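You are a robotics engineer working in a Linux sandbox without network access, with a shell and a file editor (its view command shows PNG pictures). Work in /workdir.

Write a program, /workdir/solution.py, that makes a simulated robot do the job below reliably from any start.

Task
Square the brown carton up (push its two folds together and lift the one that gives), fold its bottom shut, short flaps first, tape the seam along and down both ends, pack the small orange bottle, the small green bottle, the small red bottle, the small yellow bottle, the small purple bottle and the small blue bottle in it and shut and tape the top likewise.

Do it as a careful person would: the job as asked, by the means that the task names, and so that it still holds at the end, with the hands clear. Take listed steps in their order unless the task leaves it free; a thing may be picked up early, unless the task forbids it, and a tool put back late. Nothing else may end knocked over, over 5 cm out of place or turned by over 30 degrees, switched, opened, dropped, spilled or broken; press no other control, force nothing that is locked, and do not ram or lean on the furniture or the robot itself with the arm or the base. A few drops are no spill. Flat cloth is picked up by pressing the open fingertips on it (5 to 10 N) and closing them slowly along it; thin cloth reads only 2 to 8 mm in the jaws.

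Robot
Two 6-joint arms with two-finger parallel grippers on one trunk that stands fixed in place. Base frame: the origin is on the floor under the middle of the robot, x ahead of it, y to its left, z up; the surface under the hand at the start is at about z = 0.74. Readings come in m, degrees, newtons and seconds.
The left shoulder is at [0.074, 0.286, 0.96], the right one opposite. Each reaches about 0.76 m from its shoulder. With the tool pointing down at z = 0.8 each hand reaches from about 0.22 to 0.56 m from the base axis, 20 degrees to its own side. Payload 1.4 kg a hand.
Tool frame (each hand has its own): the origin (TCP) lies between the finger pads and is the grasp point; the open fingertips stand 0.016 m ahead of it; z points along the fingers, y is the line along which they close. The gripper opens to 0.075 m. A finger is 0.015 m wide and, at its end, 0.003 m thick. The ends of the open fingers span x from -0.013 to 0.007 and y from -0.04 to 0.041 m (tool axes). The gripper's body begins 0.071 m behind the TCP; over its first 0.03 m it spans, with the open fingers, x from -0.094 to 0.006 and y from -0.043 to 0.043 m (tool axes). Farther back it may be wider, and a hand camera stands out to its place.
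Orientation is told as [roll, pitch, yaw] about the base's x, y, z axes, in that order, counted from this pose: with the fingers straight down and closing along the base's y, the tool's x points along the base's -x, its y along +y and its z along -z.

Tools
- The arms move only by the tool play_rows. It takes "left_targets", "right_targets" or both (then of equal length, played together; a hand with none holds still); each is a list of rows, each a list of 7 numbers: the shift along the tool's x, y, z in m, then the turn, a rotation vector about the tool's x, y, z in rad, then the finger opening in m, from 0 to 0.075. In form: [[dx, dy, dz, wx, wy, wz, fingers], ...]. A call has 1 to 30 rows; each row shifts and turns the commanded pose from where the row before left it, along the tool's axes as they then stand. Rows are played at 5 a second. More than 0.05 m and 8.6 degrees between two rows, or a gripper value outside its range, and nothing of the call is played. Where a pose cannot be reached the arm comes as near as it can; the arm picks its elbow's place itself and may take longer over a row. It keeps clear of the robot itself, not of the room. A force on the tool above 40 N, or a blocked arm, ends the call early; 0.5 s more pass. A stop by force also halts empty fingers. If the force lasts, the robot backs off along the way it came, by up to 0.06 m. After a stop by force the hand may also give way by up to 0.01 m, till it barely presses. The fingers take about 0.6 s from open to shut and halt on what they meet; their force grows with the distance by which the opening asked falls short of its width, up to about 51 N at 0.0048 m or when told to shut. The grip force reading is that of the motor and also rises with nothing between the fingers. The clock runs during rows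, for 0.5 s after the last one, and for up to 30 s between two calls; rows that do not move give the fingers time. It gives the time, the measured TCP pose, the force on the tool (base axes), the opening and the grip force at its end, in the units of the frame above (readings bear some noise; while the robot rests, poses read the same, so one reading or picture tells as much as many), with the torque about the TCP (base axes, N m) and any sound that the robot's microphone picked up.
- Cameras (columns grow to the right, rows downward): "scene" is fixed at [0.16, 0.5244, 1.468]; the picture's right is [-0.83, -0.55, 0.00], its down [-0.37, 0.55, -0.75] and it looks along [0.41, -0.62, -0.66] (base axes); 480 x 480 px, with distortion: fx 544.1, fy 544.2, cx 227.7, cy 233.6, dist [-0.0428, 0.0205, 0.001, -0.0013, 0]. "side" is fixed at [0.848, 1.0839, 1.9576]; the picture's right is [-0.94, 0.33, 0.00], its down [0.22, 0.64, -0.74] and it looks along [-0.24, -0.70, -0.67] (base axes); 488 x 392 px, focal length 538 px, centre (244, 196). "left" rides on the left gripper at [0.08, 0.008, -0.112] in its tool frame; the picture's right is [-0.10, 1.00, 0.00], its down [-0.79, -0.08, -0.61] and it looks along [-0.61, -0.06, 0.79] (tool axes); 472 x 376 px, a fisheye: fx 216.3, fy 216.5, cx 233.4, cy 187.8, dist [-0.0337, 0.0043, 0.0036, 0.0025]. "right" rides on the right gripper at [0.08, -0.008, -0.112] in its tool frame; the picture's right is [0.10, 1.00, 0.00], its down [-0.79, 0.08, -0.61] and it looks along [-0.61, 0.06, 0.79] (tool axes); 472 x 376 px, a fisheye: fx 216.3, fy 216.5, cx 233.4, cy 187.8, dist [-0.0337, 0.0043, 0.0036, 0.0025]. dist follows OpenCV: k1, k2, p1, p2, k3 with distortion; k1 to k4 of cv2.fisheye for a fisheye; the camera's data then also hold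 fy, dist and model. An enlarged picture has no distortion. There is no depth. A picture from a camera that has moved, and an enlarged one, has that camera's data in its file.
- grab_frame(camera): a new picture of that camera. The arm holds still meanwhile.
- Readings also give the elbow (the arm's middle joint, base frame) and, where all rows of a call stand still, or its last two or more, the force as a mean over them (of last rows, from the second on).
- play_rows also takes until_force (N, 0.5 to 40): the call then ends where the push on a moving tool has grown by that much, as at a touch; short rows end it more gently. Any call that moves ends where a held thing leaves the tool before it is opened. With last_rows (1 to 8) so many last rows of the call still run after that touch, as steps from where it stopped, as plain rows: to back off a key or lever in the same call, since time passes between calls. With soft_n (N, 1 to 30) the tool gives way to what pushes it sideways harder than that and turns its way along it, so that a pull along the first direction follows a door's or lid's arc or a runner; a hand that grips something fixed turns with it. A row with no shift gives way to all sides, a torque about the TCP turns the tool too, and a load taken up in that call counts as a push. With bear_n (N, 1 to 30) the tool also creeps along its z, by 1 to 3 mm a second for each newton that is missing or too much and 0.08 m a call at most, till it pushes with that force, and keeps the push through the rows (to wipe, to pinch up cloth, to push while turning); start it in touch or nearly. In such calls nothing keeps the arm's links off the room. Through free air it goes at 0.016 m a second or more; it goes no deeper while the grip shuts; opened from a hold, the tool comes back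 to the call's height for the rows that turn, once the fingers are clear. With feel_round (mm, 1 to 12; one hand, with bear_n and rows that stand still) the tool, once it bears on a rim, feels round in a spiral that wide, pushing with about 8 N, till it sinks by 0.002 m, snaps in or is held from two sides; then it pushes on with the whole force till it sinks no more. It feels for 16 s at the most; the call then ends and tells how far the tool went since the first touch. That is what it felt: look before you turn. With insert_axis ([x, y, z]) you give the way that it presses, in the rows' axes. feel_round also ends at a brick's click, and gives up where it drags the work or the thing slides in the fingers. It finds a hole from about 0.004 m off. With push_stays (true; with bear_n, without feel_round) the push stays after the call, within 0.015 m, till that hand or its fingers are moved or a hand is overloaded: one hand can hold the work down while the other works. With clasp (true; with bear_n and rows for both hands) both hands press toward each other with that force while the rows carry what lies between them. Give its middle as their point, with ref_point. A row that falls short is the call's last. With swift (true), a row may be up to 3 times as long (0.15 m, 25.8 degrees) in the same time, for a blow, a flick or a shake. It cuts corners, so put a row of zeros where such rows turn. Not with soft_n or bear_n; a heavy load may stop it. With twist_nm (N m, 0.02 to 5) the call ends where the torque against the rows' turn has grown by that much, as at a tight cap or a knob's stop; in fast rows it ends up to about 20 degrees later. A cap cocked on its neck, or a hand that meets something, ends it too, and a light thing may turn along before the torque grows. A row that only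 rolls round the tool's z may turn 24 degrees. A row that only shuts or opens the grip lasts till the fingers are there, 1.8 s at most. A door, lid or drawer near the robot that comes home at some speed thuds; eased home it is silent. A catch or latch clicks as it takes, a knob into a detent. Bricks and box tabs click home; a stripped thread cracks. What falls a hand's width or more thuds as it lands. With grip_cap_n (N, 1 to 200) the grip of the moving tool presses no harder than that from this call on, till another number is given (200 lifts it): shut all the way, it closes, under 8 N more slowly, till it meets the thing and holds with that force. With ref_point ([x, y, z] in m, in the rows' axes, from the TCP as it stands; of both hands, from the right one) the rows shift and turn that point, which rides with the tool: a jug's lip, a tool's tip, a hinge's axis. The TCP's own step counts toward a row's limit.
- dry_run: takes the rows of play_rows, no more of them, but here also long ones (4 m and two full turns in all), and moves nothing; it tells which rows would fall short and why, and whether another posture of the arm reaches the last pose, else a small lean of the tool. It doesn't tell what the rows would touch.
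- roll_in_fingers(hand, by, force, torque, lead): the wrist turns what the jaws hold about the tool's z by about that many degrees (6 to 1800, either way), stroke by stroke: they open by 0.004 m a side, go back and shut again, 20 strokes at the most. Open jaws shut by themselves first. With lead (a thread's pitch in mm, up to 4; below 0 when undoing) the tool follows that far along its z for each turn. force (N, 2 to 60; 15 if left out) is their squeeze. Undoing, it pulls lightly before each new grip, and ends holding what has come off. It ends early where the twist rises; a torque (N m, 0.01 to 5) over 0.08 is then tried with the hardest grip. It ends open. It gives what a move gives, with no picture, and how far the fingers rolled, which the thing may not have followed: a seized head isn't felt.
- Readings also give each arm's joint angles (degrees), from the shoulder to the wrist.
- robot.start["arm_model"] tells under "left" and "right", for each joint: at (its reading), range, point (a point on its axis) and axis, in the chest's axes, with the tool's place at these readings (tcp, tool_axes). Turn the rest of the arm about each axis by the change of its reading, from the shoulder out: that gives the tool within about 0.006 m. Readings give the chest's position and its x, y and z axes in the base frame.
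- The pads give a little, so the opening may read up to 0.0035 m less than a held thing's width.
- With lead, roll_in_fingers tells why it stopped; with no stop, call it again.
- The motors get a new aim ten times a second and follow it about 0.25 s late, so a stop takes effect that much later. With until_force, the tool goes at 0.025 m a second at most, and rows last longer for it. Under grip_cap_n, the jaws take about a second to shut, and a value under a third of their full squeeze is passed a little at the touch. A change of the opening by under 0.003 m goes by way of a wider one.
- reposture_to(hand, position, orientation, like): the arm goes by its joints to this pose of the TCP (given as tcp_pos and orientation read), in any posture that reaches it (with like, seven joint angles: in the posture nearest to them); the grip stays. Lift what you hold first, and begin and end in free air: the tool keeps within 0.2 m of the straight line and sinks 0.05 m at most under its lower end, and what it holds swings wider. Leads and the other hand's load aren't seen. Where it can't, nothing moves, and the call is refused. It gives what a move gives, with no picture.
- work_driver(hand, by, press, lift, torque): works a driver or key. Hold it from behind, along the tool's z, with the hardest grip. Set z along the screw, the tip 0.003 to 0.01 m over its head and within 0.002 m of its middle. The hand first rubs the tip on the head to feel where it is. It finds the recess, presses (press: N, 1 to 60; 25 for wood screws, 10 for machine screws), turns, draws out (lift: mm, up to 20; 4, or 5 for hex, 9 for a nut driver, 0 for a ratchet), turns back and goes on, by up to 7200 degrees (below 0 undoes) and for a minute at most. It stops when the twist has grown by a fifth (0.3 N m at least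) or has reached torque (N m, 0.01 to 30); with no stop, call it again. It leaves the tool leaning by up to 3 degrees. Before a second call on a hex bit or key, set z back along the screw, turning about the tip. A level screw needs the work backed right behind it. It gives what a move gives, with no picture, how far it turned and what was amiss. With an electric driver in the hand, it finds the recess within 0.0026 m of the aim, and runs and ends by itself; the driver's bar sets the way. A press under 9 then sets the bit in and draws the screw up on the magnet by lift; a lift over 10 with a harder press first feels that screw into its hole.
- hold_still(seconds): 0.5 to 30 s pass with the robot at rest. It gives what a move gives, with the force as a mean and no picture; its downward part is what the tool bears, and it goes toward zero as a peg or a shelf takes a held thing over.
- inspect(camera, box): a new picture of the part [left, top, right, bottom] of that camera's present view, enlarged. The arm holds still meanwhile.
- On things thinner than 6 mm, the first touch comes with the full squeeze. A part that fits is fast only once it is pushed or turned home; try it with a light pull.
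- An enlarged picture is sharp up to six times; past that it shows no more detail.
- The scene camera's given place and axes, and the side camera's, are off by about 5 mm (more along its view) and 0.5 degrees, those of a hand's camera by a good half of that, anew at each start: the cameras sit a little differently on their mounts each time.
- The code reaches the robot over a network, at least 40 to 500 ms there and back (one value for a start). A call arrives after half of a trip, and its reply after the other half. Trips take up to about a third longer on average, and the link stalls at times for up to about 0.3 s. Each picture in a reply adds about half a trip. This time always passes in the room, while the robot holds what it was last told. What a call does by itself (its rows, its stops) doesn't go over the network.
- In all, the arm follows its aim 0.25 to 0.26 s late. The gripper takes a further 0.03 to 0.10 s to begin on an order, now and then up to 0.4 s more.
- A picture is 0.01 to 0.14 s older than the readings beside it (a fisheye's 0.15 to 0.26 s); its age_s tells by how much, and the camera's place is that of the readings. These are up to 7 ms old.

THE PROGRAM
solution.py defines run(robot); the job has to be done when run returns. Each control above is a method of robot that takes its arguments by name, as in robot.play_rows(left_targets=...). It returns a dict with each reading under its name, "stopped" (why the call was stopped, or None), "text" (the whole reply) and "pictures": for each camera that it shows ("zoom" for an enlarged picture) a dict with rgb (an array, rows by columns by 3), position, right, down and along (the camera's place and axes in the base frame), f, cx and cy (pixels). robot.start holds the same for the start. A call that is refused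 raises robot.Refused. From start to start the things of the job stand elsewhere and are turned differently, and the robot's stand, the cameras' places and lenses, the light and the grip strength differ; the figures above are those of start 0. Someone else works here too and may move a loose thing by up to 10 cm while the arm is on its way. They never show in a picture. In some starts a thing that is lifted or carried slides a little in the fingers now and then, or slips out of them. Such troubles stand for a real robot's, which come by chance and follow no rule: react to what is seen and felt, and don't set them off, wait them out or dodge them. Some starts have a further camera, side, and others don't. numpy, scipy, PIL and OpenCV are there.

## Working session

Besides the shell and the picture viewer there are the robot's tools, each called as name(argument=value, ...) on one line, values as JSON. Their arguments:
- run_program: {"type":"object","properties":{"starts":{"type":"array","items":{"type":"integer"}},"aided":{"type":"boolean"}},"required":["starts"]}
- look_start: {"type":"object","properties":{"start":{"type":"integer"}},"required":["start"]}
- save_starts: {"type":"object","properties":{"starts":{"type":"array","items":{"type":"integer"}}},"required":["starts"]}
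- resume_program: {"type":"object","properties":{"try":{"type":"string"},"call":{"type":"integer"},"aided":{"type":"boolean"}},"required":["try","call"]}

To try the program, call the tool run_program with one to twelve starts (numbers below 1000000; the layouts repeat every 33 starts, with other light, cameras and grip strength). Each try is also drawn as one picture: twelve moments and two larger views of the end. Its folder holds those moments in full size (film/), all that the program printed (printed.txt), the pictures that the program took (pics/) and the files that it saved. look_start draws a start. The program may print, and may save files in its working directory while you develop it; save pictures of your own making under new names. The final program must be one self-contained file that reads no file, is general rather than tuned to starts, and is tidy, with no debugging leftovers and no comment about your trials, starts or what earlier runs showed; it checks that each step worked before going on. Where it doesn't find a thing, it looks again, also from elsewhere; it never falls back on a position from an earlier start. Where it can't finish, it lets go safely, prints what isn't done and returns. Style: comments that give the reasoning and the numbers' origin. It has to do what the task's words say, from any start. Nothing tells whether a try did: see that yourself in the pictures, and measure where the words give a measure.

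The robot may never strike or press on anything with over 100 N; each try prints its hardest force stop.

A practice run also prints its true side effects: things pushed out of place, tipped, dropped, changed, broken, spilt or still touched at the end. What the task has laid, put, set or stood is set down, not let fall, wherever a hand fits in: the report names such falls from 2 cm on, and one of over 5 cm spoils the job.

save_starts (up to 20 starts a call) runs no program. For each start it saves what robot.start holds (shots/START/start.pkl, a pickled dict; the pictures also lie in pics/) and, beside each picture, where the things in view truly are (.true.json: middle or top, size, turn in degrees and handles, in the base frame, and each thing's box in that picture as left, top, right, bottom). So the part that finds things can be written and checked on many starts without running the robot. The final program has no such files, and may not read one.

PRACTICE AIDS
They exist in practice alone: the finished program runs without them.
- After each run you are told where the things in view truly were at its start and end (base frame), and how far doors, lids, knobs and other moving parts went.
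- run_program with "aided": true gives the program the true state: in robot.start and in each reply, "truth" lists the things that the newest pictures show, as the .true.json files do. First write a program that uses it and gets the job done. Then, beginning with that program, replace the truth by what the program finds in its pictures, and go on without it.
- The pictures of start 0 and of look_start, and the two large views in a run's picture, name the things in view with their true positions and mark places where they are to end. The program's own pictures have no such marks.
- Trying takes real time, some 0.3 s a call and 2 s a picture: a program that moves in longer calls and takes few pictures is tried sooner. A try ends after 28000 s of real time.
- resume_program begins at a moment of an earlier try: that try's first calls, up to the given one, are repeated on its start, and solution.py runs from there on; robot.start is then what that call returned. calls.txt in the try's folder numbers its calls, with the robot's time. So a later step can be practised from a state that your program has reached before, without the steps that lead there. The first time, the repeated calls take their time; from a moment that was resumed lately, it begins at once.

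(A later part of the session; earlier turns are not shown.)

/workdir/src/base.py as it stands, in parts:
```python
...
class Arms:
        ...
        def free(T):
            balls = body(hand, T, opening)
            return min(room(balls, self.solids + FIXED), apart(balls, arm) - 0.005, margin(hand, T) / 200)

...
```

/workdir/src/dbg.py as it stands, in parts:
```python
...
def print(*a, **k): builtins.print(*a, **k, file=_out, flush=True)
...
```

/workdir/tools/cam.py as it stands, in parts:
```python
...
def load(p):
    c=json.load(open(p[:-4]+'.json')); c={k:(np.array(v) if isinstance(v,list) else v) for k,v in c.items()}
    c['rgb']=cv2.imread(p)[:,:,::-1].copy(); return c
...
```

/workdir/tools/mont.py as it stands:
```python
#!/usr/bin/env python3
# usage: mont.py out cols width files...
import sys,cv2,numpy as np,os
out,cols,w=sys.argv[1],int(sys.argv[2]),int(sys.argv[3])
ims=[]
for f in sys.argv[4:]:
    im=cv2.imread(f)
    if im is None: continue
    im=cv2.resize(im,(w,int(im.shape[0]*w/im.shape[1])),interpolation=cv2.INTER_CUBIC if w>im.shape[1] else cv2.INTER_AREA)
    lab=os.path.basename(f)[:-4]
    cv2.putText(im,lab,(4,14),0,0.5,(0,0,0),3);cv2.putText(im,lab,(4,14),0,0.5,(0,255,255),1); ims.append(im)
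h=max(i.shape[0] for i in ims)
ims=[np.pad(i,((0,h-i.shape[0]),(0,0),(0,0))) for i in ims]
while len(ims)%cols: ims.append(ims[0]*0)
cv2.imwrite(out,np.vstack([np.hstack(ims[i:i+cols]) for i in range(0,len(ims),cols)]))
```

```bash
cd /workdir; cat src/see.py; cat src/dbg.py
```

```text
# The carton: half the inner length and width, the walls' height, the flaps' depth and the card's thickness.
LONG, WIDE, HIGH, FLAP, CARD = 0.08, 0.055, 0.125, 0.055, 0.0035


def panels(square=90.0, upper=(0, 0, 0, 0), lower=(0, 0, 0, 0)):
    """The carton's 12 panels as (pose, half sizes), seen from the middle of its upper rim.

    x runs along the seam. square is the angle between the walls; the flaps go in the order +x, -x, +y, -y.
    """
    across, out = vec(cosd(square), sind(square), 0), []
    for k, (middle, along) in enumerate(((LONG * X, across), (-LONG * X, -across), (WIDE * across, -X), (-WIDE * across, X))):
        half, drop = (WIDE, CARD) if k < 2 else (LONG, 0.0)
        wall = pose(middle - HIGH / 2 * Z, axes(Z, x=along))
        out.append((wall @ pose(-CARD / 2 * Y), vec(half, CARD / 2, HIGH / 2 - drop)))
        for s, fold in ((1, upper[k]), (-1, lower[k])):
            hinge = wall @ pose(s * (HIGH / 2 - drop) * Z, rot(X, -s * fold))
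            out.append((hinge @ pose(vec(0, -CARD / 2, s * FLAP / 2)), vec(half - CARD, CARD / 2, FLAP / 2)))
    return out


def placed(T, solids):
    return [(T @ S, half) for S, half in solids]


def ramp(a, low, high):
    return np.clip((a - low) / (high - low), 0, 1)


def sample(image, q):
    q = (q - 0.5).astype(np.float32)
    return cv2.remap(image, q[..., 0], q[..., 1], cv2.INTER_LINEAR)


def sorted_out(cam):
    """Adds to a picture its log brightness, where it shows card, and where it shows anything but the dark hands."""
    r, g, b = np.log(cv2.GaussianBlur(cam["rgb"].astype(np.float32), (0, 0), 0.7) + 3).transpose(2, 0, 1)
    card = ramp(r - g, 0.05, 0.2) * ramp(r - g, 0.45, 0.36) * ramp(np.abs(g - b - 0.08 - 1.25 * (r - g)), 0.25, 0.15)
    dark = cv2.morphologyEx(np.uint8((g < np.log(70)) & (r - b < 0.25)), cv2.MORPH_OPEN, np.ones((5, 5)))
    return dict(cam, light=g, card=card, clear=np.float32(1 - cv2.dilate(dark, np.ones((5, 5)), borderValue=1)))


def first_hit(eye, P, solids):
    """For the rays from eye through P: how far they go, and which solid they meet."""
    rays = (P - eye) / np.linalg.norm(P - eye, axis=1, keepdims=True)
    depth = np.full((len(solids), len(P)), 9.0)
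    for d, (T, half) in zip(depth, solids):
        ends = (np.array([-half, half])[:, None] - apply(inv(T), eye)) / (rays @ T[:3, :3] + 1e-12)
        near, far = ends.min(0).max(1), ends.max(0).min(1)
        d[(near < far) & (near > 0)] = near[(near < far) & (near > 0)]
    return depth.min(0), depth.argmin(0)


# Points along the edges of a panel's two faces, in shares of its half sizes, and the edges' directions.
EDGES = np.array([(s, face, end, 1, 0, 0) for s in np.linspace(-0.9, 0.9, 10) for face in (-1, 1) for end in (-1, 1)] +
                 [(end, face, s, 0, 0, 1) for s in np.linspace(-0.85, 0.85, 7) for face in (-1, 1) for end in (-1, 1)])


def edge_points(solids):
    return np.vstack([apply(T, EDGES[:, :3] * half) for T, half in solids])


def edge_offsets(cam, solids, reach):
    """Looks for the solids' edges in a picture: which points show, their normals, how far off they lie, how surely."""
    P, eye = edge_points(solids), cam["position"]
    far = np.linalg.norm(P - eye, axis=1)
    aside = np.cross(P - eye, np.vstack([EDGES[:, 3:] @ T[:3, :3].T for T, _ in solids]))
    aside *= (1.5 * far / cam["f"] / (np.linalg.norm(aside, axis=1) + 1e-9))[:, None]
    (da, a), (db, b) = first_hit(eye, P - aside, solids), first_hit(eye, P + aside, solids)
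    facing = np.array([T[:3, 1] for T, _ in solids])
    outline = (db > 8) * 1.0 - (da > 8)
    inner = (np.maximum(da, db) < 8) & (a != b) & ((np.abs(da - db) > 0.03) | (np.abs((facing[a] * facing[b]).sum(1)) < 0.8))
    shown = np.flatnonzero(((outline != 0) | inner & (reach < 3)) & (first_hit(eye, P, solids)[0] > far - 0.001))
    q, outline = project(cam, P[shown]), outline[shown, None]
    normal = project(cam, (P + aside)[shown]) - q
    normal /= np.linalg.norm(normal, axis=1, keepdims=True) + 1e-9
    steps = np.arange(-2.5 * reach, 2.5 * reach + 0.1, 0.5)

    def across(image, shift):
        return sample(cam[image], q[:, None] + (steps[:, None] + shift) * normal[:, None])

    edge = np.where(outline, ramp(outline * (across("card", -1.2) - across("card", 1.2)), 0.2, 0.8),
                    0.5 * ramp(np.abs(across("light", -1) - across("light", 1)), 0.08, 0.4))
    edge = edge ** 2 * across("clear", 0) * np.exp(-0.5 * (steps / reach) ** 2)
    total = edge.sum(1)
    seen = (outline[:, 0] != 0) & (across("clear", 0).min(1) > 0.5)
    return shown, normal, edge @ steps / (total + 1e-9), total / (total + 0.7), seen


CAMERAS = ("scene",) + HANDS


def nudged(T, e):
    """T, shifted by e[:3] (cm) and turned about its own origin by e[3:] (degrees)."""
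    return pose(T[:3, 3] + e[:3] / 100, Rotation.from_rotvec(np.radians(e[3:6])).as_matrix() @ T[:3, :3])


class Sight:
    """Keeps track of the carton, and of how far the three cameras are from where they are said to be."""

    def __init__(self, arms):
        self.arms = arms
        self.rim, self.angles = np.eye(4), np.zeros(9)
        self.scene_off = np.zeros(6)
        self.doubt = np.diag(np.r_[np.full(6, 0.5), np.full(12, 1.5)] ** 2)

    def solids(self, change=np.zeros(15)):
        a = self.angles + change[6:]
        return placed(nudged(self.rim, change), panels(a[0], a[1:5], a[5:]))

    def corrected(self, name, cam, change=np.zeros(6)):
        if name in HANDS:
            q = ik(name, self.arms.read(name))
            M = fk(name, q + change) @ inv(fk(name, q - self.arms.off[name]))
        else:
            M = nudged(pose(cam["position"]), self.scene_off + change) @ pose(-np.asarray(cam["position"]))
        return dict(cam, position=apply(M, cam["position"]), **{k: M[:3, :3] @ cam[k] for k in ("right", "down", "along")})

    def picture(self, name):
        return sorted_out(self.arms.robot.grab_frame(camera=name)["pictures"][name])

    def look(self, *names, shift=1.5, turn=6.0, angles=(4, 4, 4, 4, 4, 1, 1, 1, 1), lift=0.1):
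        """Fits the carton to new pictures. The numbers say how far it may be from the last estimate (cm, degrees)."""
        if MOCK: self.arms.solids = self.solids(); self.arms.robot.n += len(names); return 1.0  # DBG
        views = {n: self.picture(n) for n in names}
        prior = np.diag(np.r_[shift, shift, lift, 5 * lift, 5 * lift, turn, angles, np.zeros(18)] ** 2 + 1e-6)
        # An arm's error changes with its posture and with the play in its joints.
        prior[15:, 15:] = self.doubt + np.diag(np.r_[np.zeros(6), np.tile(vec(0.3, 0.3, 0.3, 0.8, 0.8, 0.8), 2)] ** 2 * np.repeat([n in names for n in CAMERAS], 6))
        prior, x = np.linalg.inv(prior), np.zeros(33)
        for reach in (14, 10, 7, 5, 3.5, 2.5, 1.8, 1.3):
            solids = self.solids(x[:15])
            P = edge_points(solids)
            moved = [edge_points(self.solids(x[:15] + 0.05 * k)) for k in np.eye(15)]
            H, g, cams, good = prior.copy(), -prior @ x, {}, []
            for name, view in views.items():
                own = slice(15 + 6 * CAMERAS.index(name), 21 + 6 * CAMERAS.index(name))
                cam = cams[name] = self.corrected(name, view, x[own])
                i, normal, offset, weight, seen = edge_offsets(cam, solids, reach)
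                q, J = project(cam, P[i]), np.zeros((33, len(i)))
                J[:15] = [((project(cam, M[i]) - q) * normal).sum(1) / 0.05 for M in moved]
                J[own] = [((project(self.corrected(name, view, x[own] + 0.05 * k), P[i]) - q) * normal).sum(1) / 0.05 for k in np.eye(6)]
                good.append((weight[seen] > 0.4).sum() / (seen.sum() + 5))
                weight = weight / (1 + reach) ** 2
                H, g = H + J * weight @ J.T, g + J * weight @ offset
            x = x + np.linalg.solve(H, g)
        self.rim, self.angles = nudged(self.rim, x), self.angles + x[6:15]
        self.scene_off, self.doubt = self.scene_off + x[15:21], np.linalg.inv(H)[15:, 15:]
        for h, change in zip(HANDS, x[21:].reshape(2, 6)):
            self.arms.correct(h, self.arms.off[h] + change)
        self.arms.solids = self.solids()
        report(self, cams, good)  # DBG
        return max(good)


# ---- practice helpers ----
import pickle, time
np.set_printoptions(precision=4, suppress=True, linewidth=200)
TRUTH = {}
def truth(r):
    for t in r.get('truth', []): TRUTH.pop(t['name'], None); TRUTH[t['name']] = t
    return {t['name']: t for t in r.get('truth', [])}
def zoom(robot, cam, P, half=0.15):
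    c = robot.start['pictures'].get(cam) if cam in ('scene', 'side') else None
    if c is None:
        c = CAMS.get(cam) if cam in ('scene', 'side') else None
    if c is None:
        c = CAMS[cam] = robot.grab_frame(camera=cam)['pictures'][cam]
    q = project(c, P); h = c['f'] * half / np.linalg.norm(np.asarray(P) - c['position'])
    H, W = c['rgb'].shape[:2]
    q = np.clip(q, h, [W - h, H - h])
    r = robot.inspect(camera=cam, box=[int(max(q[0] - h, 0)), int(max(q[1] - h, 0)), int(min(q[0] + h, W)), int(min(q[1] + h, H))])
    return r
CAMS = {}
def state(A, tag='', hands=HANDS, r=None):
    t = TRUTH
    s = '%s #%d' % (tag, A.robot.n)
    for h in hands:
        e = (A.read(h)[:3, 3] - A.goal[h][:3, 3]) * 1000
        w = np.degrees(rotvec(A.read(h)[:3, :3] @ A.goal[h][:3, :3].T))
        s += ' | %s e(%.0f %.0f %.0f; %.0f %.0f %.0f) F(%.1f %.1f %.1f) w%.1f' % (h[0], *e, *w, *A.force(h), A.width(h) * 1000)
    c = truth(A.last).get('brown carton')
    if c: s += ' | C %s y%.0f t%.0f' % (c['centre'], c.get('yaw', 999), c.get('tilt', 999))
    for n, v in sorted(truth(A.last).items()):
        if 'wall' in n and ' W' not in s: s += ' W%.0f' % (180 - v['now'] if 'back' in n else v['now'])
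        if 'flap' in n and abs(v['now']) > 2: s += ' %s%.0f' % (''.join(w[0] for w in n.split()[2:]).replace('bf', 'B').replace('tf', 'T'), v['now'])
    g = t.get('blue tape gun')
    if g and abs(g['centre'][2] - 0.769) > 0.001: s += ' | G %s y%.0f t%.0f' % (g['centre'], g['yaw'], g['tilt'])
    for l in A.last['text'].split('\n'):
        if not l.startswith(('left_', 'right_', 'chest', 'time_s', 'stop', 'left hand out', 'right hand out')) and 'joints allow' not in l: s += '\n      > ' + l
    print(s)
import os
RUNNO = int(os.path.basename(os.getcwd()).split('_')[0]) if '/runs/' in os.getcwd() else 0
STARTNO = int(os.getcwd().split('start')[-1].split('_')[0]) if RUNNO else 0
VAR = STARTNO // 33 % 4
class Logged:
    def __init__(s, robot):
        s.r = robot; s.start = robot.start; s.Refused = robot.Refused; s.f = open('log.pkl', 'wb'); s.A = s.S = None; s.n = 0
    def __getattr__(s, name):
        def call(**k):
            r = getattr(s.r, name)(**k); s.n += 1
            truth(r)
            pickle.dump(dict(name=name, args=k, n=s.n, wall=time.time(), reply={a: b for a, b in r.items() if a != 'pictures'}, arms=s.A and {k: v for k, v in vars(s.A).items() if k not in ('robot', 'last')}, truth=TRUTH, sight=s.S and {k: v for k, v in vars(s.S).items() if k not in ('arms', 'views')}), s.f); s.f.flush()
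            return r
        return call
def begin(robot, resume=None):
    import json, glob
    for f in glob.glob('/workdir/shots/%d/pics/*.true.json' % (STARTNO % 33)): truth({'truth': json.load(open(f))['things']})
    if STARTNO % 33 == 5: TRUTH['blue tape gun'] = dict(centre=[0.537, 0.359, 0.769], yaw=13, tilt=0)
    robot = Logged(robot); truth(robot.start); robot.A = Arms(robot); robot.S = Sight(robot.A)
    if resume:
        f = open(glob.glob('/workdir/runs/%03d_*/log.pkl' % resume[0])[0] if isinstance(resume[0], int) else '/workdir/runs/%s/log.pkl' % resume[0], 'rb')
        while True:
            l = pickle.load(f)
            if l['n'] == resume[1]: break
        vars(robot.A).update(l['arms']); TRUTH.update(l['truth']); vars(robot.S).update(l.get('sight') or {}); robot.n = resume[1]
    return robot, robot.A
import sys, builtins
_out = open('out.txt', 'w') if RUNNO else sys.stdout
def print(*a, **k): builtins.print(*a, **k, file=_out, flush=True)
MOCK = False

def skew(): return ([90] + [180 - v['now'] if 'back' in n else v['now'] for n, v in TRUTH.items() if 'wall' in n])[-1]
def rim():
    c = TRUTH['brown carton']; R = rot(Z, c['yaw']); w = skew()
    return pose(c['centre'] + R @ vec(0.055 * cosd(w), 0.0018 + 0.055 * sind(w), 0.0625), R)
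def report(S, cams, good):
    W = S.solids(); c = TRUTH.get('brown carton', dict(centre=NONE, yaw=0)); T = min((W[6][0], W[9][0]), key=lambda T: np.linalg.norm(T[:3, 3] - c['centre']))
    print('  look#%d %s q%s K(%.3f %.3f %.3f; %.0f) %s err(%.0f %.0f %.0f; %.0f)' % (S.arms.robot.n, ''.join(n[0] for n in cams), np.round(good, 2), *S.rim[:3, 3], atan2d(S.rim[1, 0], S.rim[0, 0]), ' '.join('%.0f' % a for a in S.angles), *(T[:3, 3] - c['centre']) * 1000, wrap(2 * (atan2d(T[1, 0], T[0, 0]) - c['yaw'])) / 2),
          *[S.arms.off[n].round(1) for n in cams if n in HANDS])
    s = np.linspace(-1, 1, 9); o = np.ones(9); P = np.vstack([np.c_[s, -o, o], np.c_[o, -o, -s], np.c_[-s, -o, -o], np.c_[-o, -o, s]])
    for n, cam in cams.items():
        im = cam['rgb'][:, :, ::-1].copy()
        for T, h in W: cv2.polylines(im, [((project(cam, apply(T, P * h)) - .5) * 16).astype(np.int32)], True, (0, 255, 0), 1, cv2.LINE_AA, 4)
        cv2.imwrite('L%03d_%s.png' % (S.arms.robot.n, n), cv2.addWeighted(im, 0.45, cam['rgb'][:, :, ::-1].copy(), 0.55, 0))
```

```bash
cd /workdir; cat src/e11.py; echo -------; cat src/e6.py; echo ------; cat tools/opt.py
```

```text
def onflap(K, n, a, along, rho=.04):
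    n = vec(*n); h = .08 * n - .004 * Z if n[0] else .055 * n
    return apply(K, h + rho * (Z * cosd(a) - n * sind(a)) + .0035 * (n * cosd(a) + Z * sind(a)) + along * (Y if n[0] else X))
def flapnormal(K, n, a): return K[:3, :3] @ (n * cosd(a) + Z * sind(a))
def flapforce(K, n, a, rho=0.04):
    return -(0.19 if n[0] else 0.27) / rho * np.clip(0.3 + a / 20, 0, 1) * flapnormal(K, n, a)
def touch(p, R, normal, y=0.0):
    """The pose in which the fingertip's foremost corner is at p on a face."""
    return at(p, R, TIP + vec(-0.005 * np.tanh(4 * normal @ R[:, 0]), y, 0))
def level(f): return f * vec(1, 1, 0)
def endwall(S, s):
    """The rim as it would be if the carton were squared about one end wall."""
    return turned(S.rim, apply(S.rim, s * LONG * X), Z, S.angles[0] - 90)
def shut(robot, A, S):
    RL = rot(X, 28) @ axes(-Z, x=-Y); R1 = lambda a: tool(58 - a / 8, -22 + a / 20, 108); R2 = tool(0, -52, -40)
    G = at(vec(-0.082, -0.004, 0.016), RL)
    A.travel('left', endwall(S, -1) @ G @ pose(-0.08 * Z), 0.06); S.look('scene', 'left')
    T = endwall(S, -1) @ G
    A.move('left', [T @ pose(-0.06 * Z), T], speed=0.08); A.fingers('left', 0); state(A, 'held', ['left'])
    K = pose(vec(0.41, 0.09, 0.921), rot(Z, -160)); u, v = K[:3, 0], K[:3, 1]
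    A.move('left', [shifted(T, 0.01 * Z), shifted(K @ G, 0.01 * Z), K @ G], speed=0.06); state(A, 'placed', ['left'])
    S.rim = K @ G @ inv(T) @ S.rim; A.solids = S.solids()
    R = lambda a: touch(onflap(blend(endwall(S, 1), endwall(S, -1), min(a / 50, 1)), X, a, 0.026, 0.038), R1(a), flapnormal(K, X, a), -0.0385)
    A.travel('right', shifted(R(0), 0.04 * u), OPEN); S.look('scene', 'right')
    a = S.angles[1]; A.move('right', [shifted(R(a), 0.025 * u), shifted(R(a), 0.006 * u)], speed=0.06); A.settle('right'); state(A, 'ready'); A.both(None, R(a), (1.5 * u, -1.5 * u)); T = A.goal['left']
    for aa in np.arange(5, 101, 5).reshape(4, -1):
        aa = np.minimum(aa, 92)
        A.follow({'left': [(T, 0, -level(flapforce(K, X, a, 0.038))) for a in aa], 'right': [(R(a), OPEN, flapforce(K, X, a, 0.038)) for a in aa]}, *HANDS); state(A, 'short1')
        if not MOCK and (skew() < 70 or TRUTH['brown carton right bottom flap']['now'] < aa[-1] - 30): raise Trouble
    A.trim['left'] = NONE; S.rim = endwall(S, -1); S.angles[:2] = 90
    L = lambda a, rho=0.043: at(onflap(S.rim, -X, a, -0.005, rho) + 0.0375 * u + 0.0025 * Z, S.rim[:3, :3] @ RL)
    A.follow({'left': [(T, OPEN, NONE)] * 3, 'right': A.path('right', push=A.push['right'])}, 'right')
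    A.move('left', shifted(L(0), -0.018 * u), speed=0.08); S.look('left', shift=0.7, turn=4); state(A, 'ready2'); T = A.goal['right']
    A.move('left', shifted(L(0), -0.006 * u), speed=0.06); A.settle('left'); state(A, 'ready2'); A.both(L(0), None, (2 * u, A.push['right'] - 1.5 * u)); state(A, 'ready2')
    for aa in np.arange(5, 101, 5).reshape(4, -1):
        aa = np.minimum(aa, 93)
        A.follow({'left': [(L(a), OPEN, flapforce(K, -X, a) - 1.5 * cosd(a) * Z) for a in aa], 'right': [(T, OPEN, flapforce(K, X, 90, 0.038) - 0.8 * level(flapforce(K, -X, a))) for a in aa]}, *HANDS); state(A, 'short2')
        if not MOCK and (skew() < 70 or TRUTH['brown carton left bottom flap']['now'] < aa[-1] - 30): raise Trouble
    zoom(robot, 'side', K[:3, 3], 0.2); S.angles[2] = 90; T = A.goal['left']
    if not MOCK and min(TRUTH['brown carton %s bottom flap' % h]['now'] for h in HANDS) < 70: return
    B = lambda a: touch(onflap(S.rim, Y, a, 0.0, 0.04), R2, flapnormal(K, Y, a))
    A.trim['right'] = NONE
    A.follow({'left': A.path('left', push=-7 * Z), 'right': A.path('right', [shifted(A.goal['right'], d) for d in (0.01 * Z + 0.008 * u, 0.025 * Z + 0.07 * u)])}, 'left')
    A.follow({'left': A.path('left', push=-7 * Z)}, 'left')
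    A.solids = S.solids(); A.travel('right', shifted(B(0), 0.04 * v)); S.look('right', shift=0.7, turn=4); a = S.angles[3]; A.move('right', [shifted(B(a), 0.025 * v), shifted(B(a), 0.006 * v)], speed=0.06); A.settle('right'); state(A, 'round'); A.move('right', B(a), push=-2 * v); T = A.goal['left']
    for aa in np.arange(3, 46, 3).reshape(3, -1):
        A.follow({'left': [(T, OPEN, -7 * Z - 0.9 * level(flapforce(K, Y, a))) for a in aa], 'right': [(B(a), 0, flapforce(K, Y, a)) for a in aa]}, *HANDS); state(A, 'far')
    zoom(robot, 'side', K[:3, 3], 0.2)
    if not MOCK and TRUTH['brown carton back bottom flap']['now'] < 30: return
    A.trim['left'] = NONE
    A.both(None, None, (-6 * Z, -6 * Z - 1.5 * v)); A.move('left', T @ pose(-0.09 * Z), speed=0.08); state(A, 'out')
    A.play({'right': [(B(a), 0, -6 * Z - 2 * v * cosd(a)) for a in range(50, 91, 8)]}); A.trim['right'] = NONE; A.move('right', push=-12 * Z); state(A, 'far90')
    RN = K[:3, :3] @ rot(X, 55) @ axes(-Z, x=-Y); S.angles[3] = 90
    N = lambda a: touch(onflap(S.rim, -Y, a, -0.012), RN, flapnormal(K, -Y, a))
    A.solids = S.solids(); A.travel('left', shifted(N(0), -0.04 * v), 0); S.look('left', shift=1, turn=4); a = S.angles[4]; A.move('left', [shifted(N(a), -0.025 * v), shifted(N(a), -0.006 * v)], speed=0.06); A.settle('left'); A.move('left', N(a), push=2 * v); T = A.goal['right']
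    for aa in np.arange(5, 91, 5).reshape(3, -1):
        A.follow({'left': [(N(a), 0, flapforce(K, -Y, a)) for a in aa], 'right': [(T, 0, -12 * Z - 0.6 * level(flapforce(K, -Y, a))) for a in aa]}, 'left'); state(A, 'near')
    zoom(robot, 'side', K[:3, 3], 0.2); robot.hold_still(seconds=3)
    A.trim['left'] = NONE
    A.both([N(70), N(45), shifted(N(30), 0.03 * Z)], [B(70), B(45), shifted(B(30), 0.03 * Z)], speed=0.05); state(A, 'free')
    S.angles[3:5] = 50; A.solids = S.solids()
    A.travel('left', at(vec(0.3, 0.42, 0.95), DOWN)); S.look('scene', 'right'); A.fingers('left', OPEN); state(A, 'end', [])
def run(robot):
    robot, A = begin(robot, (26, 68)); S = robot.S
    try:
        A.fingers('left', 0.06); S.rim = rim(); S.angles[0] = 80; A.solids = S.solids()
        shut(robot, A, S)
    except Trouble: zoom(robot, 'side', vec(0.42, 0.09, 0.9), 0.2)
-------

def run(robot):
    robot, A = begin(robot)
    V = VAR; print('variant', V)
    c = TRUTH['brown carton']
    C = pose(vec(*c['centre'][:2], TABLE), rot(Z, c['yaw'])); u, v = C[:3, 0], C[:3, 1]
    P = lambda a, b, z: apply(pose(vec(*TRUTH['brown carton']['centre'][:2], TABLE), rot(Z, TRUTH['brown carton']['yaw'])), vec(a, b, z))
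    RL = lambda l: rot(v, -l) @ axes(-Z, x=-v)
    RR = lambda l: rot(v, l) @ axes(-Z, x=-v)
    def table(h, p, R, ref=TIP):
        A.move(h, at(p + 0.012 * Z, R, ref)); A.settle(h)
        A.move(h, at(p - 0.004 * Z, R, ref), push=-2 * Z, speed=0.03)
        return A.tip(h, ref)[2] - TABLE
    if V >= 2:
        g = TRUTH['blue tape gun']; G = pose(vec(*g['centre']), rot(Z, g['yaw']))
        H = at(vec(-0.042, -0.02, -0.018), rot(Y, -40) @ DOWN)
        T = G @ H
        A.play({'left': A.swing('left', shifted(T, 0.1 * Z), 0.05)})
        A.move('left', T, speed=0.08); A.settle('left')
        A.fingers('left', 0)
        A.load['left'] = (4.3, apply(inv(H), vec(0.02, 0, 0)))
        A.move('left', shifted(T, 0.2 * Z))
        ROLLER = vec(0.142, -0.051, 0)
        def U(x, z, a, roll=-3): return at(vec(x, 0.06, 0.763 + z) if V == 2 else vec(0.95 - x, 0.14, 0.761 + z), rot(Z, 170 * (V - 2)) @ rot(X, -roll) @ rot(Y, a) @ np.column_stack([-Z, -X, Y]), ROLLER) @ H
        A.play({'left': A.swing('left', U(0.43, 0.1, 45 * (V - 2)))})
        for a, F in (((0, 12), (-28, 10)), ((37, 6), (55, 12)))[V - 2]:
            A.move('left', U(0.43, 0.02, a)); A.settle('left'); state(A, 'above', ['left'])
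            A.move('left', U(0.43, 0, a), push=-F * Z, speed=0.03); state(A, 'press', ['left'])
            A.move('left', U(0.43, 0, a, 3), push=-F * Z, speed=0.03); state(A, 'press', ['left'])
            A.move('left', U(0.47, 0, a, -8), push=-F * Z, speed=0.03); state(A, 'roll', ['left'])
            A.move('left', U(0.51, 0, a), push=-F * Z, speed=0.03); state(A, 'roll', ['left'])
            zoom(robot, 'side', vec(0.48, 0.1, 0.8), 0.15)
            A.move('left', U(0.51, 0.04, a), speed=0.05); state(A, 'up', ['left'])
            zoom(robot, 'side', vec(0.48, 0.1, 0.8), 0.15)
        return
    hold = (P(0.075, 0.0, 0.01), P(0.06, -0.04, 0.01))[V]
    lean = (35, 45)[V]; uu = (0.11, 0.175)[V]
    R = axes(-Z * cosd(lean) + v * sind(lean), y=v + Z); w = (0.0, 0.03)[V]
    if margin('right', at(P(uu, -0.14, 0), R)) < margin('right', at(P(uu, -0.14, 0), R @ rot(Z, 180))): R = R @ rot(Z, 180)
    ref = TIP + vec(0, -np.sign(R[2, 1]) * (w / 2 + 0.003), 0)
    A.play({'left': A.swing('left', at(hold + 0.1 * Z, RL(30)), 0), 'right': A.swing('right', at(P(uu, -0.14, 0.15), R, ref), w)})
    A.both(at(hold + 0.02 * Z, RL(30)), at(P(uu, -0.132, 0.02), R, ref))
    A.move('left', at(hold, RL(30)), push=-14 * Z, speed=0.04)
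    z0 = table('right', P(uu, -0.132, 0), R, ref); print('z0', z0)
    hv = (0.002, 0.0015)[V]
    A.move('right', at(P(uu, -0.132, z0 + hv), R, ref), speed=0.02); A.settle('right', within=0.001); state(A, 'hover')
    r0 = (0.05, 0.035)[V]
    A.move('right', at(P(uu, -0.066 - r0, z0 + hv), R, ref), push=3 * v, speed=0.03); state(A, 'in')
    robot.inspect(camera='right', box=[160, 100, 310, 220])
    for a in (5, 15, 30, 50, 70, 90, 110):
        A.move('right', at(P(uu, -0.066 - r0 * cosd(a), z0 + 0.003 + r0 * 0.8 * sind(a)), R, ref), push=4 * v + 2 * Z * cosd(a), speed=0.04); state(A, 'a%d' % a, ['right'])
        if a in (30, 110): robot.grab_frame(camera='right')
    A.move('right', at(P(uu, -0.16, 0.08), R, ref)); state(A, 'off', [])
    A.move('left', at(hold + 0.12 * Z, RL(30)))
    A.last = robot.hold_still(seconds=3); state(A, 'later', [])
    zoom(robot, 'side', P(0.05, 0, 0.05), 0.2)
    if TRUTH['brown carton back bottom flap']['now'] > -20: return
    A.play({'right': A.swing('right', at(P(0.21, -0.05, 0.12), RR(40)), 0.02)})
    RP = rot(u, 30) @ RL(10)
    A.move('left', [at(P(0.055, -0.13, 0.1), RP), at(P(0.055, -0.125, 0.025), RP)]); A.settle('left')
    A.move('left', at(P(0.055, -0.078, 0.015), RP), speed=0.04); state(A, 'pin?')
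    A.move('left', at(P(0.055, -0.078, 0.003), RP), push=-12 * Z, speed=0.04); state(A, 'pin'); robot.grab_frame(camera='left')
    R = RR(40); ref = TIP + vec(0, -np.sign(R[2, 1]) * 0.013, 0)
    z0 = table('right', P(0.205, -0.05, 0), R, ref)
    A.move('right', at(P(0.205, -0.05, z0 + 0.0015), R, ref), speed=0.02)
    for a in (0, 5, 12, 20, 30, 45, 60):
        A.move('right', at(P(0.08 + 0.10 * cosd(a), -0.05, z0 + 0.0015 + 0.10 * sind(a)), R, ref), push=-4 * u + 2 * Z * (a > 0), speed=0.05); state(A, 'w%d' % a)
    zoom(robot, 'side', P(0.05, 0, 0.05), 0.2)
    A.move('right', at(P(0.21, -0.05, 0.14), R, ref)); state(A, 'released')
------
from an import *
TAB=(pose(vec(.7,0,.64)),vec(.5,1,.1)); PLATE=(pose(vec(0,0,.88)),vec(.16,.45,.035))
def lying(F,a,back=0):
    S=[]; e=vec(cosd(a),0,sind(a)); A=vec(-.08,0,.0035); B=vec(.08,0,.0035); R=rot(Y,-a)
    S.append((F@pose(vec(0,0,.002)),vec(.08,.118,.002)))
    for p,s in ((A,1),(B,-1)): S.append((F@pose(p+.055*e+s*.002*R[:,2],R),vec(.055,.114,.002)))
    m=vec(0,0,.0055)+.11*e
    S.append((F@pose(m+.0275*Y),vec(.08,.0905,.002)))
    R=rot(X,-back); S.append((F@pose(m-.063*Y-.0275*R[:,1],R),vec(.0765,.0275,.002)))
    return S
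def standing(K,short=(0,0),long=(0,0)):
    """K: origin mid of the top rim, x along the seam"""
    S=[(K@pose(vec(0,0,-.1)),vec(.0835,.0585,.097))]
    for s,a in zip((-1,1),short): R=rot(Y,-s*a); S.append((K@pose(vec(s*.08,0,-.004)+R@vec(s*.002,0,.0275),R),vec(.002,.0515,.0275)))
    for s,a in zip((-1,1),long): R=rot(X,s*a); S.append((K@pose(vec(0,s*.055,0)+R@vec(0,s*.002,.0275),R),vec(.0765,.002,.0275)))
    return S
def notip(b,r=.009): k=(b[1]>r)|(np.arange(len(b[1]))<6); return b[0][k],b[1][k]
def measure(frames):
    """frames: (TL,wl,TR,wr,solids[,extra balls of left]) -> worst joint margin, arm gap, thing gap"""
    out={}
    def put(k,v,i): 
        if v<out.get(k,(1e9,))[0]: out[k]=(round(float(v),1),i)
    for i,f in enumerate(frames):
        B={}
        for h,T,w in (('left',f[0],f[1]),('right',f[2],f[3])):
            if T is None: continue
            B[h]=body(h,T,w); put(h[0]+'j',margin(h,T),i); put(h[0]+'c',1000*room(notip(B[h]),f[4]+[TAB,PLATE]),i)
        if len(B)==2: put('aa',1000*apart(B['left'],B['right']),i)
        if len(f)>5:
            if 'right' in B: put('ag',1000*room(B['right'],f[5]),i)
    return out
def score(m):
    v=np.array([x[0]/{'j':12,'c':12,'a':25,'g':15}[k[1]] for k,x in m.items()]); return -np.log(np.exp(-3*np.clip(v,-50,9)).sum())/3
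def search(f,x0,sig,n=400,seed=0,extra=lambda x:0):
    rng=np.random.default_rng(seed); x=np.array(x0,float); sig=np.array(sig,float); best=score(measure(f(x)))+extra(x)
    for i in range(n):
        y=x+sig*rng.normal(size=len(x))*(rng.random(len(x))<.4)*rng.choice([1,.4,.15]); s=score(measure(f(y)))+extra(y)
        if s>best: x,best=y,s
    print(x.round(3),round(best,2),measure(f(x)),flush=True); return x
def ff(h,T,f):
    q=ik(h,T); return fk(h,q+np.degrees(jacobian(h,q).T@f/STIFF))
def onflap(K, n, a, along, rho=.04):
    n = vec(*n); h = .08 * n - .004 * Z if n[0] else .055 * n
    return apply(K, h + rho * (Z * cosd(a) - n * sind(a)) + .005 * (n * cosd(a) + Z * sind(a)) + along * (Y if n[0] else X))
def flapforce(K, n, a, rho=0.04):
    n = vec(*n); return -(0.15 if n[0] else 0.23) / rho * np.clip(a / 15, 0, 1) * K[:3, :3] @ (n * cosd(a) + Z * sind(a))
def level(f): return f * vec(1, 1, 0)
def pushed(TL,wl,fl,TR,wr,fr,S): return [(TL,wl,TR,wr,S),(ff('left',TL,fl),wl,ff('right',TR,fr),wr,[])]
```

```bash
cd /workdir; cat tools/mock.py; cat tools/vis.py; cat tools/show tools/looks tools/mk; ls runs/032_start26 runs/032_start26/pics; tail -12 runs/032_start26/out.txt
```

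```text
"""kinematic stand-in for smoke tests: mock.py start [start...]"""
import sys,pickle,runpy,json,glob,io,contextlib
from an import *
class Robot:
    class Refused(Exception): pass
    def __init__(s,n):
        s.start=pickle.load(open('/workdir/shots/%d/start.pkl'%(n%33),'rb')); s.T={h:rd(s.start,h) for h in HANDS}; s.w={h:.075 for h in HANDS}; s.t=0; s.n=0
    def reply(s):
        s.n+=1; r=dict(time_s=s.t,stopped=None,text='',pictures=s.start['pictures'])
        for h in HANDS:
            r.update({h+'_tcp_pos':s.T[h][:3,3],h+'_orientation':Rotation.from_matrix(s.T[h][:3,:3]@DOWN).as_euler('xyz',degrees=True),h+'_ft_force':[0,0,0],h+'_moment':[0,0,0],h+'_grip_width':s.w[h],h+'_grip_force':0,h+'_joint angles':np.insert(ik(h,s.T[h]),2,0)})
        return r
    def play_rows(s,**k):
        hs=[h for h in HANDS if h+'_targets' in k]; n=len(k[hs[0]+'_targets']); assert 1<=n<=30; worst=1; low=9
        for i in range(n):
            for h in hs:
                r=np.array(k[h+'_targets'][i]); assert np.linalg.norm(r[:3])<=.05 and np.degrees(np.linalg.norm(r[3:6]))<=8.6 and 0<=r[6]<=.075,r
                s.T[h]=s.T[h]@pose(r[:3],Rotation.from_rotvec(r[3:6]).as_matrix()); s.w[h]=r[6]
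            (a,ra),(b,rb)=[body(h,s.T[h],s.w[h]) for h in HANDS]
            worst=min(worst,(np.linalg.norm(a[:,None]-b,axis=2)-ra[:,None]-rb).min())
        if worst<.008: print('   call %d after %s: arms %.0f mm apart'%(s.n+1,vars(s).get('tag'),worst*1000))
        s.t+=n*.2+.8; return s.reply()
    def __getattr__(s,name):
        def f(**k):
            r=s.reply(); r['pictures']=dict(r['pictures'],zoom=r['pictures']['scene']); return r
        return f
if __name__=='__main__':
    for n in map(int,sys.argv[1:]):
        g={}; exec(compile(open('/workdir/solution.py').read(),'solution.py','exec'),g); g['STARTNO']=n; g['VAR']=n//33%4; g['state']=lambda A,tag='',*a,**k:setattr(r,'tag',tag); g['MOCK']=True; Ar=g['Arms']; Ar.read=(lambda f: lambda s,h: s.goal[h] if h in s.goal else f(s,h))(Ar.read)
        os.chdir('/tmp'); r=Robot(n); b0=g.get('begin')
        def begin(robot,resume=None):
            R,A=b0(robot,resume); r.T=dict(A.cmd); r.w=dict(A.grip); A.last=r.reply(); r.n=R.n; return R,A
        g['begin']=begin; g['run'](r); print('mock',n,'ok %.0f s %d calls'%(r.t,r.n))
from an import *
exec(open('/workdir/src/see.py').read())
def truemodel(T,stand=True):
    c=T['brown carton']; R=rot(Z,c['yaw']); w=[180-v['now'] if 'back' in n else v['now'] for n,v in T.items() if 'wall' in n][-1]
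    f=lambda e:[T.get('brown carton %s %s flap'%(n,e),{'now':0})['now'] for n in ('right','left','back','front')]
    return pose(c['centre']+R@vec(.055*cosd(w),.0018+.055*sind(w),.0625),R),w,f('bottom'),f('top')
def shots(d):
    """(camera, truth after, log entry before) for each picture that the program took"""
    d=glob.glob('/workdir/runs/%03d_*'%d)[0] if isinstance(d,int) else '/workdir/runs/'+d
    L=log(d); P=[p for p in sorted(glob.glob(d+'/pics/*.png'),key=lambda p:int(os.path.basename(p).split('_')[0])) if '/000_' not in p]; out=[]
    for i,l in enumerate(L):
        if l['name'] in ('grab_frame','inspect'):
            T=dict(l['truth']); 
            for t in l['reply'].get('truth',[]): T.pop(t['name'],None); T[t['name']]=t
            c=load(P[len(out)]); c['name']=os.path.basename(P[len(out)])[:-4]; out.append((c,T,([k for k in L[:i] if k['name']=='play_rows'] or [None])[-1]))
    return out
def draw(im,cam,solids,col,k=1):
    s=np.linspace(-1,1,9); o=np.ones(9)
    for T,h in solids:
        P=np.vstack([np.c_[s,-o,o],np.c_[o,-o,-s],np.c_[-s,-o,-o],np.c_[-o,-o,s]])*h
        cv2.polylines(im,[((project(cam,apply(T,P))*k-.5)*16).astype(np.int32)],True,col,1,cv2.LINE_AA,4)
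def big(cam,k=2): return cv2.resize(cam['rgb'][:,:,::-1],None,fx=k,fy=k,interpolation=cv2.INTER_CUBIC)
def sheet(ims,cols,out='/workdir/v/a.png'):
    h=max(i.shape[0] for i in ims); w=max(i.shape[1] for i in ims)
    ims=[np.pad(i,((0,h-i.shape[0]),(0,w-i.shape[1]),(0,0))) for i in ims]
    while len(ims)%cols: ims.append(ims[0]*0)
    cv2.imwrite(out,np.vstack([np.hstack(ims[i:i+cols]) for i in range(0,len(ims),cols)]))
PARTS={'brown carton':(0,0),'brown carton back wall':(.11,0),'brown carton left wall':(-.025,0),'brown carton right wall':(.135,0)}
for e,s in (('bottom',-1),('top',1)):
    for n,u,v in (('front',0,.0903),('back',.11,.0903),('left',-.025,.0868),('right',.135,.0868)): PARTS['brown carton %s %s flap'%(n,e)]=(u,s*v)
def flat(n):
    T=things(n); a=np.array([complex(*PARTS[k]) for k in T if k in PARTS]); b=np.array([complex(*T[k]['centre'][:2]) for k in T if k in PARTS])
    r=((b-b.mean())*np.conj(a-a.mean())).sum(); r/=abs(r); o=b.mean()-r*a.mean()
    return pose(vec(o.real,o.imag,TABLE),rot(Z,np.degrees(np.angle(r))))
def start(n): return pickle.load(open('/workdir/shots/%d/start.pkl'%n,'rb'))
#!/bin/bash
# show N [cols] [width] [rundir]: last N pictures of the last run -> v/a.png
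d=${4:-$(/workdir/tools/last 1)}; python3 /workdir/tools/mont.py /workdir/v/a.png ${2:-3} ${3:-440} $(ls $d/pics/*.png | tail -$1)
#!/bin/bash
# looks N [cols] [width] [rundir]: last N overlays (and last zoom) of the last run -> v/a.png
d=${4:-$(/workdir/tools/last 1)}; python3 /workdir/tools/mont.py /workdir/v/a.png ${2:-4} ${3:-380} $(ls $d/L*.png | tail -$1) $(ls $d/pics/*zoom.png 2>/dev/null | tail -1)
#!/bin/bash
# mk file... : concatenate src files into solution.py
cd /workdir/src; cat "$@" > ../solution.py; python3 -m py_compile ../solution.py
runs/032_start26:
L090_left.png
L106_right.png
L118_left.png
L129_right.png
L129_scene.png
calls.txt
film
film.png
log.pkl
out.txt
pics
printed.txt
solution.py

runs/032_start26/pics:
124_left.json
124_left.png
136_side.json
136_side.png
137_zoom.json
137_zoom.png
143_right.json
143_right.png
150_zoom.json
150_zoom.png
157_left.json
157_left.png
164_zoom.json
164_zoom.png
169_scene.json
169_scene.png
170_right.json
170_right.png
far #109 | l e(-9 -8 -6; -0 1 -1) F(-3.3 3.1 3.7) w74.9 | r e(-6 8 -2; 1 -0 1) F(1.7 -4.4 0.8) w0.0 | C [0.393, 0.143, 0.858] y-164 t90 bB37 W86 lB100 rB95
far #110 | l e(-5 -11 -3; -2 2 -1) F(-3.3 1.5 2.2) w75.0 | r e(-3 1 -2; 0 0 1) F(2.2 -3.1 3.4) w0.0 | C [0.393, 0.143, 0.858] y-164 t90 bB42 W86 lB97 rB91
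far #111 | l e(-3 -6 -1; -3 2 -2) F(-4.0 -0.1 3.5) w74.8 | r e(0 -4 0; 0 1 1) F(1.8 -4.2 4.3) w0.0 | C [0.393, 0.146, 0.858] y-164 t90 bB45 W87 fT3 lB94 rB88
out #114 | l e(-2 2 -1; -0 1 0) F(0.4 -0.3 -1.1) w75.0 | r e(0 -2 -3; -1 1 0) F(0.2 -1.5 7.0) w0.0 | C [0.392, 0.147, 0.858] y-164 t90 bB50 W87 lB83 rB88
far90 #116 | l e(-1 2 -1; -0 0 0) F(-0.7 0.5 -0.3) w75.0 | r e(2 -1 0; 1 -1 0) F(1.2 -1.6 15.3) w0.0 | C [0.391, 0.151, 0.858] y-164 t90 bB90 W86 lB90 rB90
  look#118 l q[0.89] K(0.404 0.100 0.923; -161) 89 90 93 90 -2 1 1 0 1 err(-4 2 2; 3) [-0.  -0.   0.1  1.4  0.9 -0.7]
near #121 | l e(0 -3 2; -1 -1 -1) F(-3.2 5.3 3.2) w0.0 | r e(-6 8 -1; 1 -1 1) F(0.0 -3.9 16.9) w0.0 | C [0.394, 0.14, 0.859] y-164 t90 bB90 bT10 W86 fB13 lB90 rB90
near #122 | l e(-2 1 3; -1 0 -0) F(-3.0 3.9 8.1) w0.0 | r e(-5 6 -1; 1 -1 1) F(0.2 -3.0 15.4) w0.0 | C [0.394, 0.139, 0.858] y-164 t91 bB90 bT12 W86 fB34 lB90 rB90
near #123 | l e(-1 -4 6; -2 -0 -1) F(-3.6 2.9 13.6) w0.0 | r e(-4 4 -2; 1 -1 1) F(-0.9 -2.2 13.9) w0.0 | C [0.395, 0.138, 0.858] y-164 t91 bB90 bT13 W86 fB73 lB90 rB90
free #126 | l e(-3 0 -0; -0 0 0) F(-0.8 0.2 -1.1) w0.0 | r e(-1 1 -7; -1 0 0) F(-0.6 0.2 -2.2) w0.0 | C [0.396, 0.133, 0.858] y-165 t90 bB51 W86 fB40 lB88 rB88
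  look#129 sr q[0.89 0.69] K(0.405 0.081 0.922; -166) 87 90 90 51 44 1 1 1 1 err(-1 4 2; -1) [-1.  -0.3  0.3  2.5 -1.4 -0.7]
end #130 | C [0.396, 0.133, 0.858] y-165 t90 bB51 W86 fB40 lB88 rB88
```

```bash
cd /workdir
python3 tools/mont.py v/a.png 2 600 runs/032_start26/pics/169_scene.png start0/pics/000_side.png; cat shots/26/pics/*scene*.true.json | python3 -c "
import json,sys
d=json.load(sys.stdin)
for t in d['things']:
    if 'gun' in t['name'] or 'tape' in t['name'] or 'card' in t['name']: print(t)
print([k for k in d])"
```

```text
['time_s', 'things']
```

View /workdir/v/a.png

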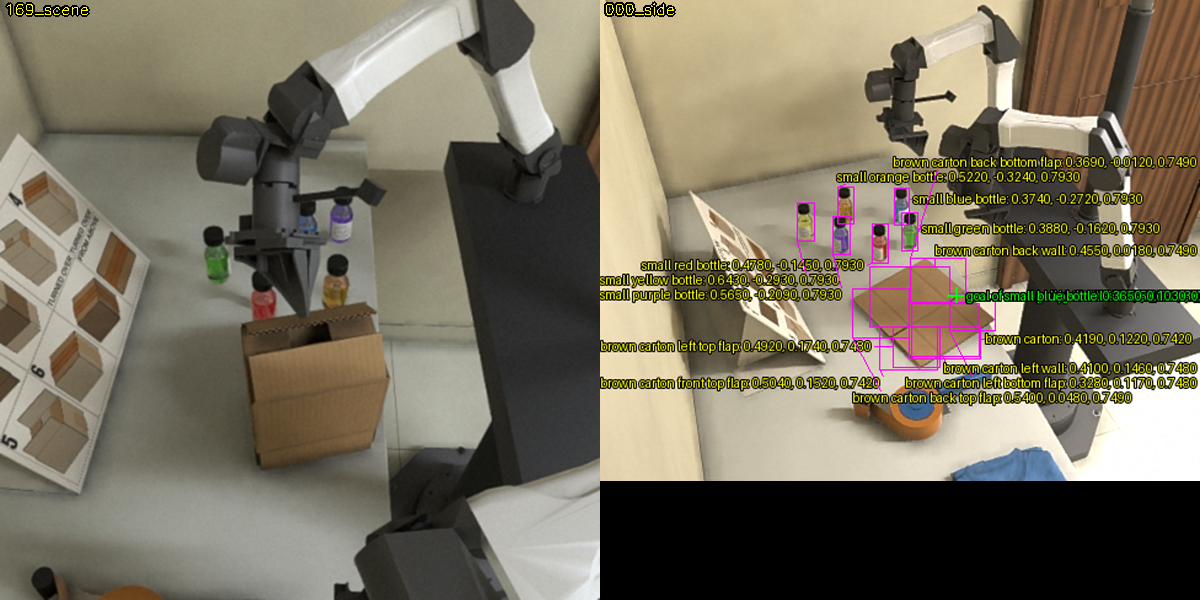

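```bash
cd /workdir; ls v; ls runs | head -60; ls runs/003*/pics runs/012*/pics | head -80
```

```text
a.png
b.png
lay.png
left0.png
left1.png
left2.png
right0.png
right1.png
right2.png
scene0.png
scene1.png
scene2.png
side0.png
side1.png
side2.png
003_start3
004_start3
005_start0
005_start1
005_start2
005_start3
005_start4
005_start5
006_start5
007_start104
007_start38
007_start5
007_start71
008_start104
008_start38
008_start5
008_start71
009_start38
009_start5
010_start10
010_start8
011_start104
011_start38
011_start5
011_start71
012_start104
012_start38
012_start5
012_start71
013_start104
013_start38
013_start5
013_start71
014_start104
014_start38
014_start5
014_start71
015_start104
016_start104
017_start26
018_start26
019_start26
020_start26
021_start26
022_start26
023_start26
024_start26
025_start26
026_start26
027_start26
028_start26
029_start26
030_start26
031_start26
032_start26
runs/003_start3/pics:
000_left.json
000_left.png
000_right.json
000_right.png
000_scene.json
000_scene.png
000_side.json
000_side.png
001_zoom.json
001_zoom.png
002_zoom.json
002_zoom.png
003_zoom.json
003_zoom.png
004_zoom.json
004_zoom.png
005_zoom.json
005_zoom.png
006_zoom.json
006_zoom.png
007_zoom.json
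007_zoom.png
008_zoom.json
008_zoom.png
009_zoom.json
009_zoom.png
010_zoom.json
010_zoom.png
011_zoom.json
011_zoom.png
012_left.json
012_left.png

runs/012_start104/pics:
000_left.json
000_left.png
000_right.json
000_right.png
000_scene.json
000_scene.png
000_side.json
000_side.png
008_zoom.json
008_zoom.png
011_zoom.json
011_zoom.png
015_left.json
015_left.png
020_zoom.json
020_zoom.png
023_left.json
023_left.png
029_zoom.json
029_zoom.png
034_zoom.json
034_zoom.png
036_zoom.json
036_zoom.png

runs/012_start38/pics:
000_left.json
000_left.png
000_right.json
000_right.png
000_scene.json
000_scene.png
000_side.json
000_side.png
016_zoom.json
016_zoom.png
021_right.json
021_right.png
026_right.json
026_right.png
031_zoom.json
031_zoom.png
040_left.json
040_left.png
055_zoom.json
```

```bash
cd /workdir; ls runs/004*/pics/*.png | tr '\n' ' '; python3 tools/mont.py v/a.png 6 250 runs/003_start3/pics/0*zoom.png $(ls runs/004*/pics/*.png | grep -v /000_)
```

```text
runs/004_start3/pics/000_left.png runs/004_start3/pics/000_right.png runs/004_start3/pics/000_scene.png runs/004_start3/pics/000_side.png 
```

View /workdir/v/a.png

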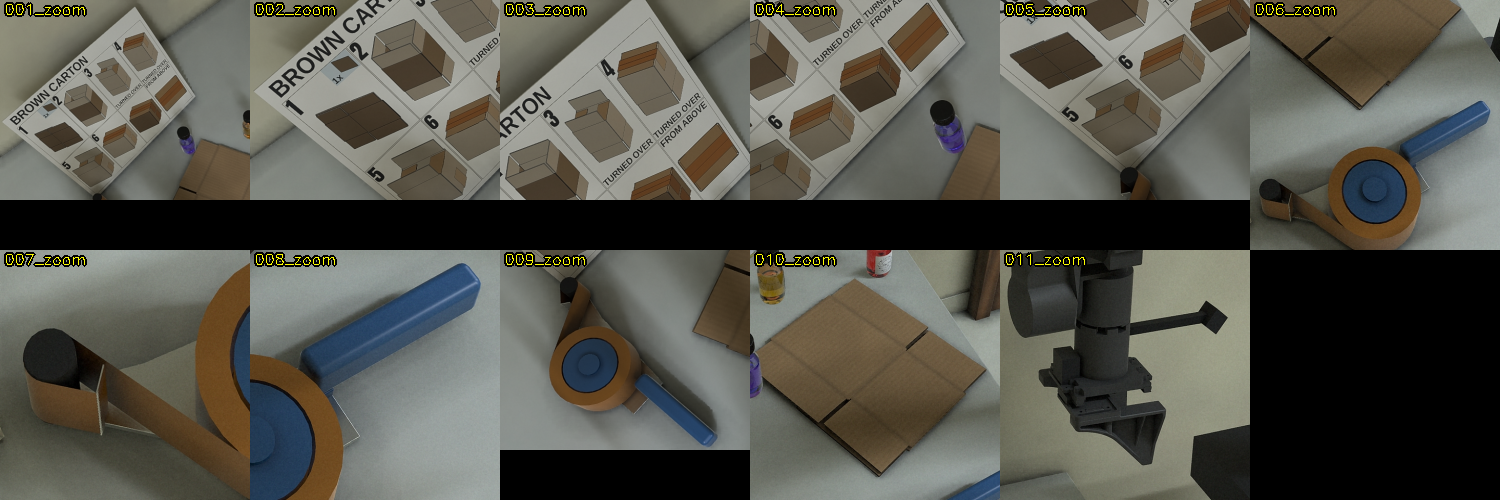

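```bash
cd /workdir; python3 tools/mont.py v/a.png 2 700 runs/003_start3/pics/00{6,7,4,9}_zoom.png
```

```text
(no output)
```

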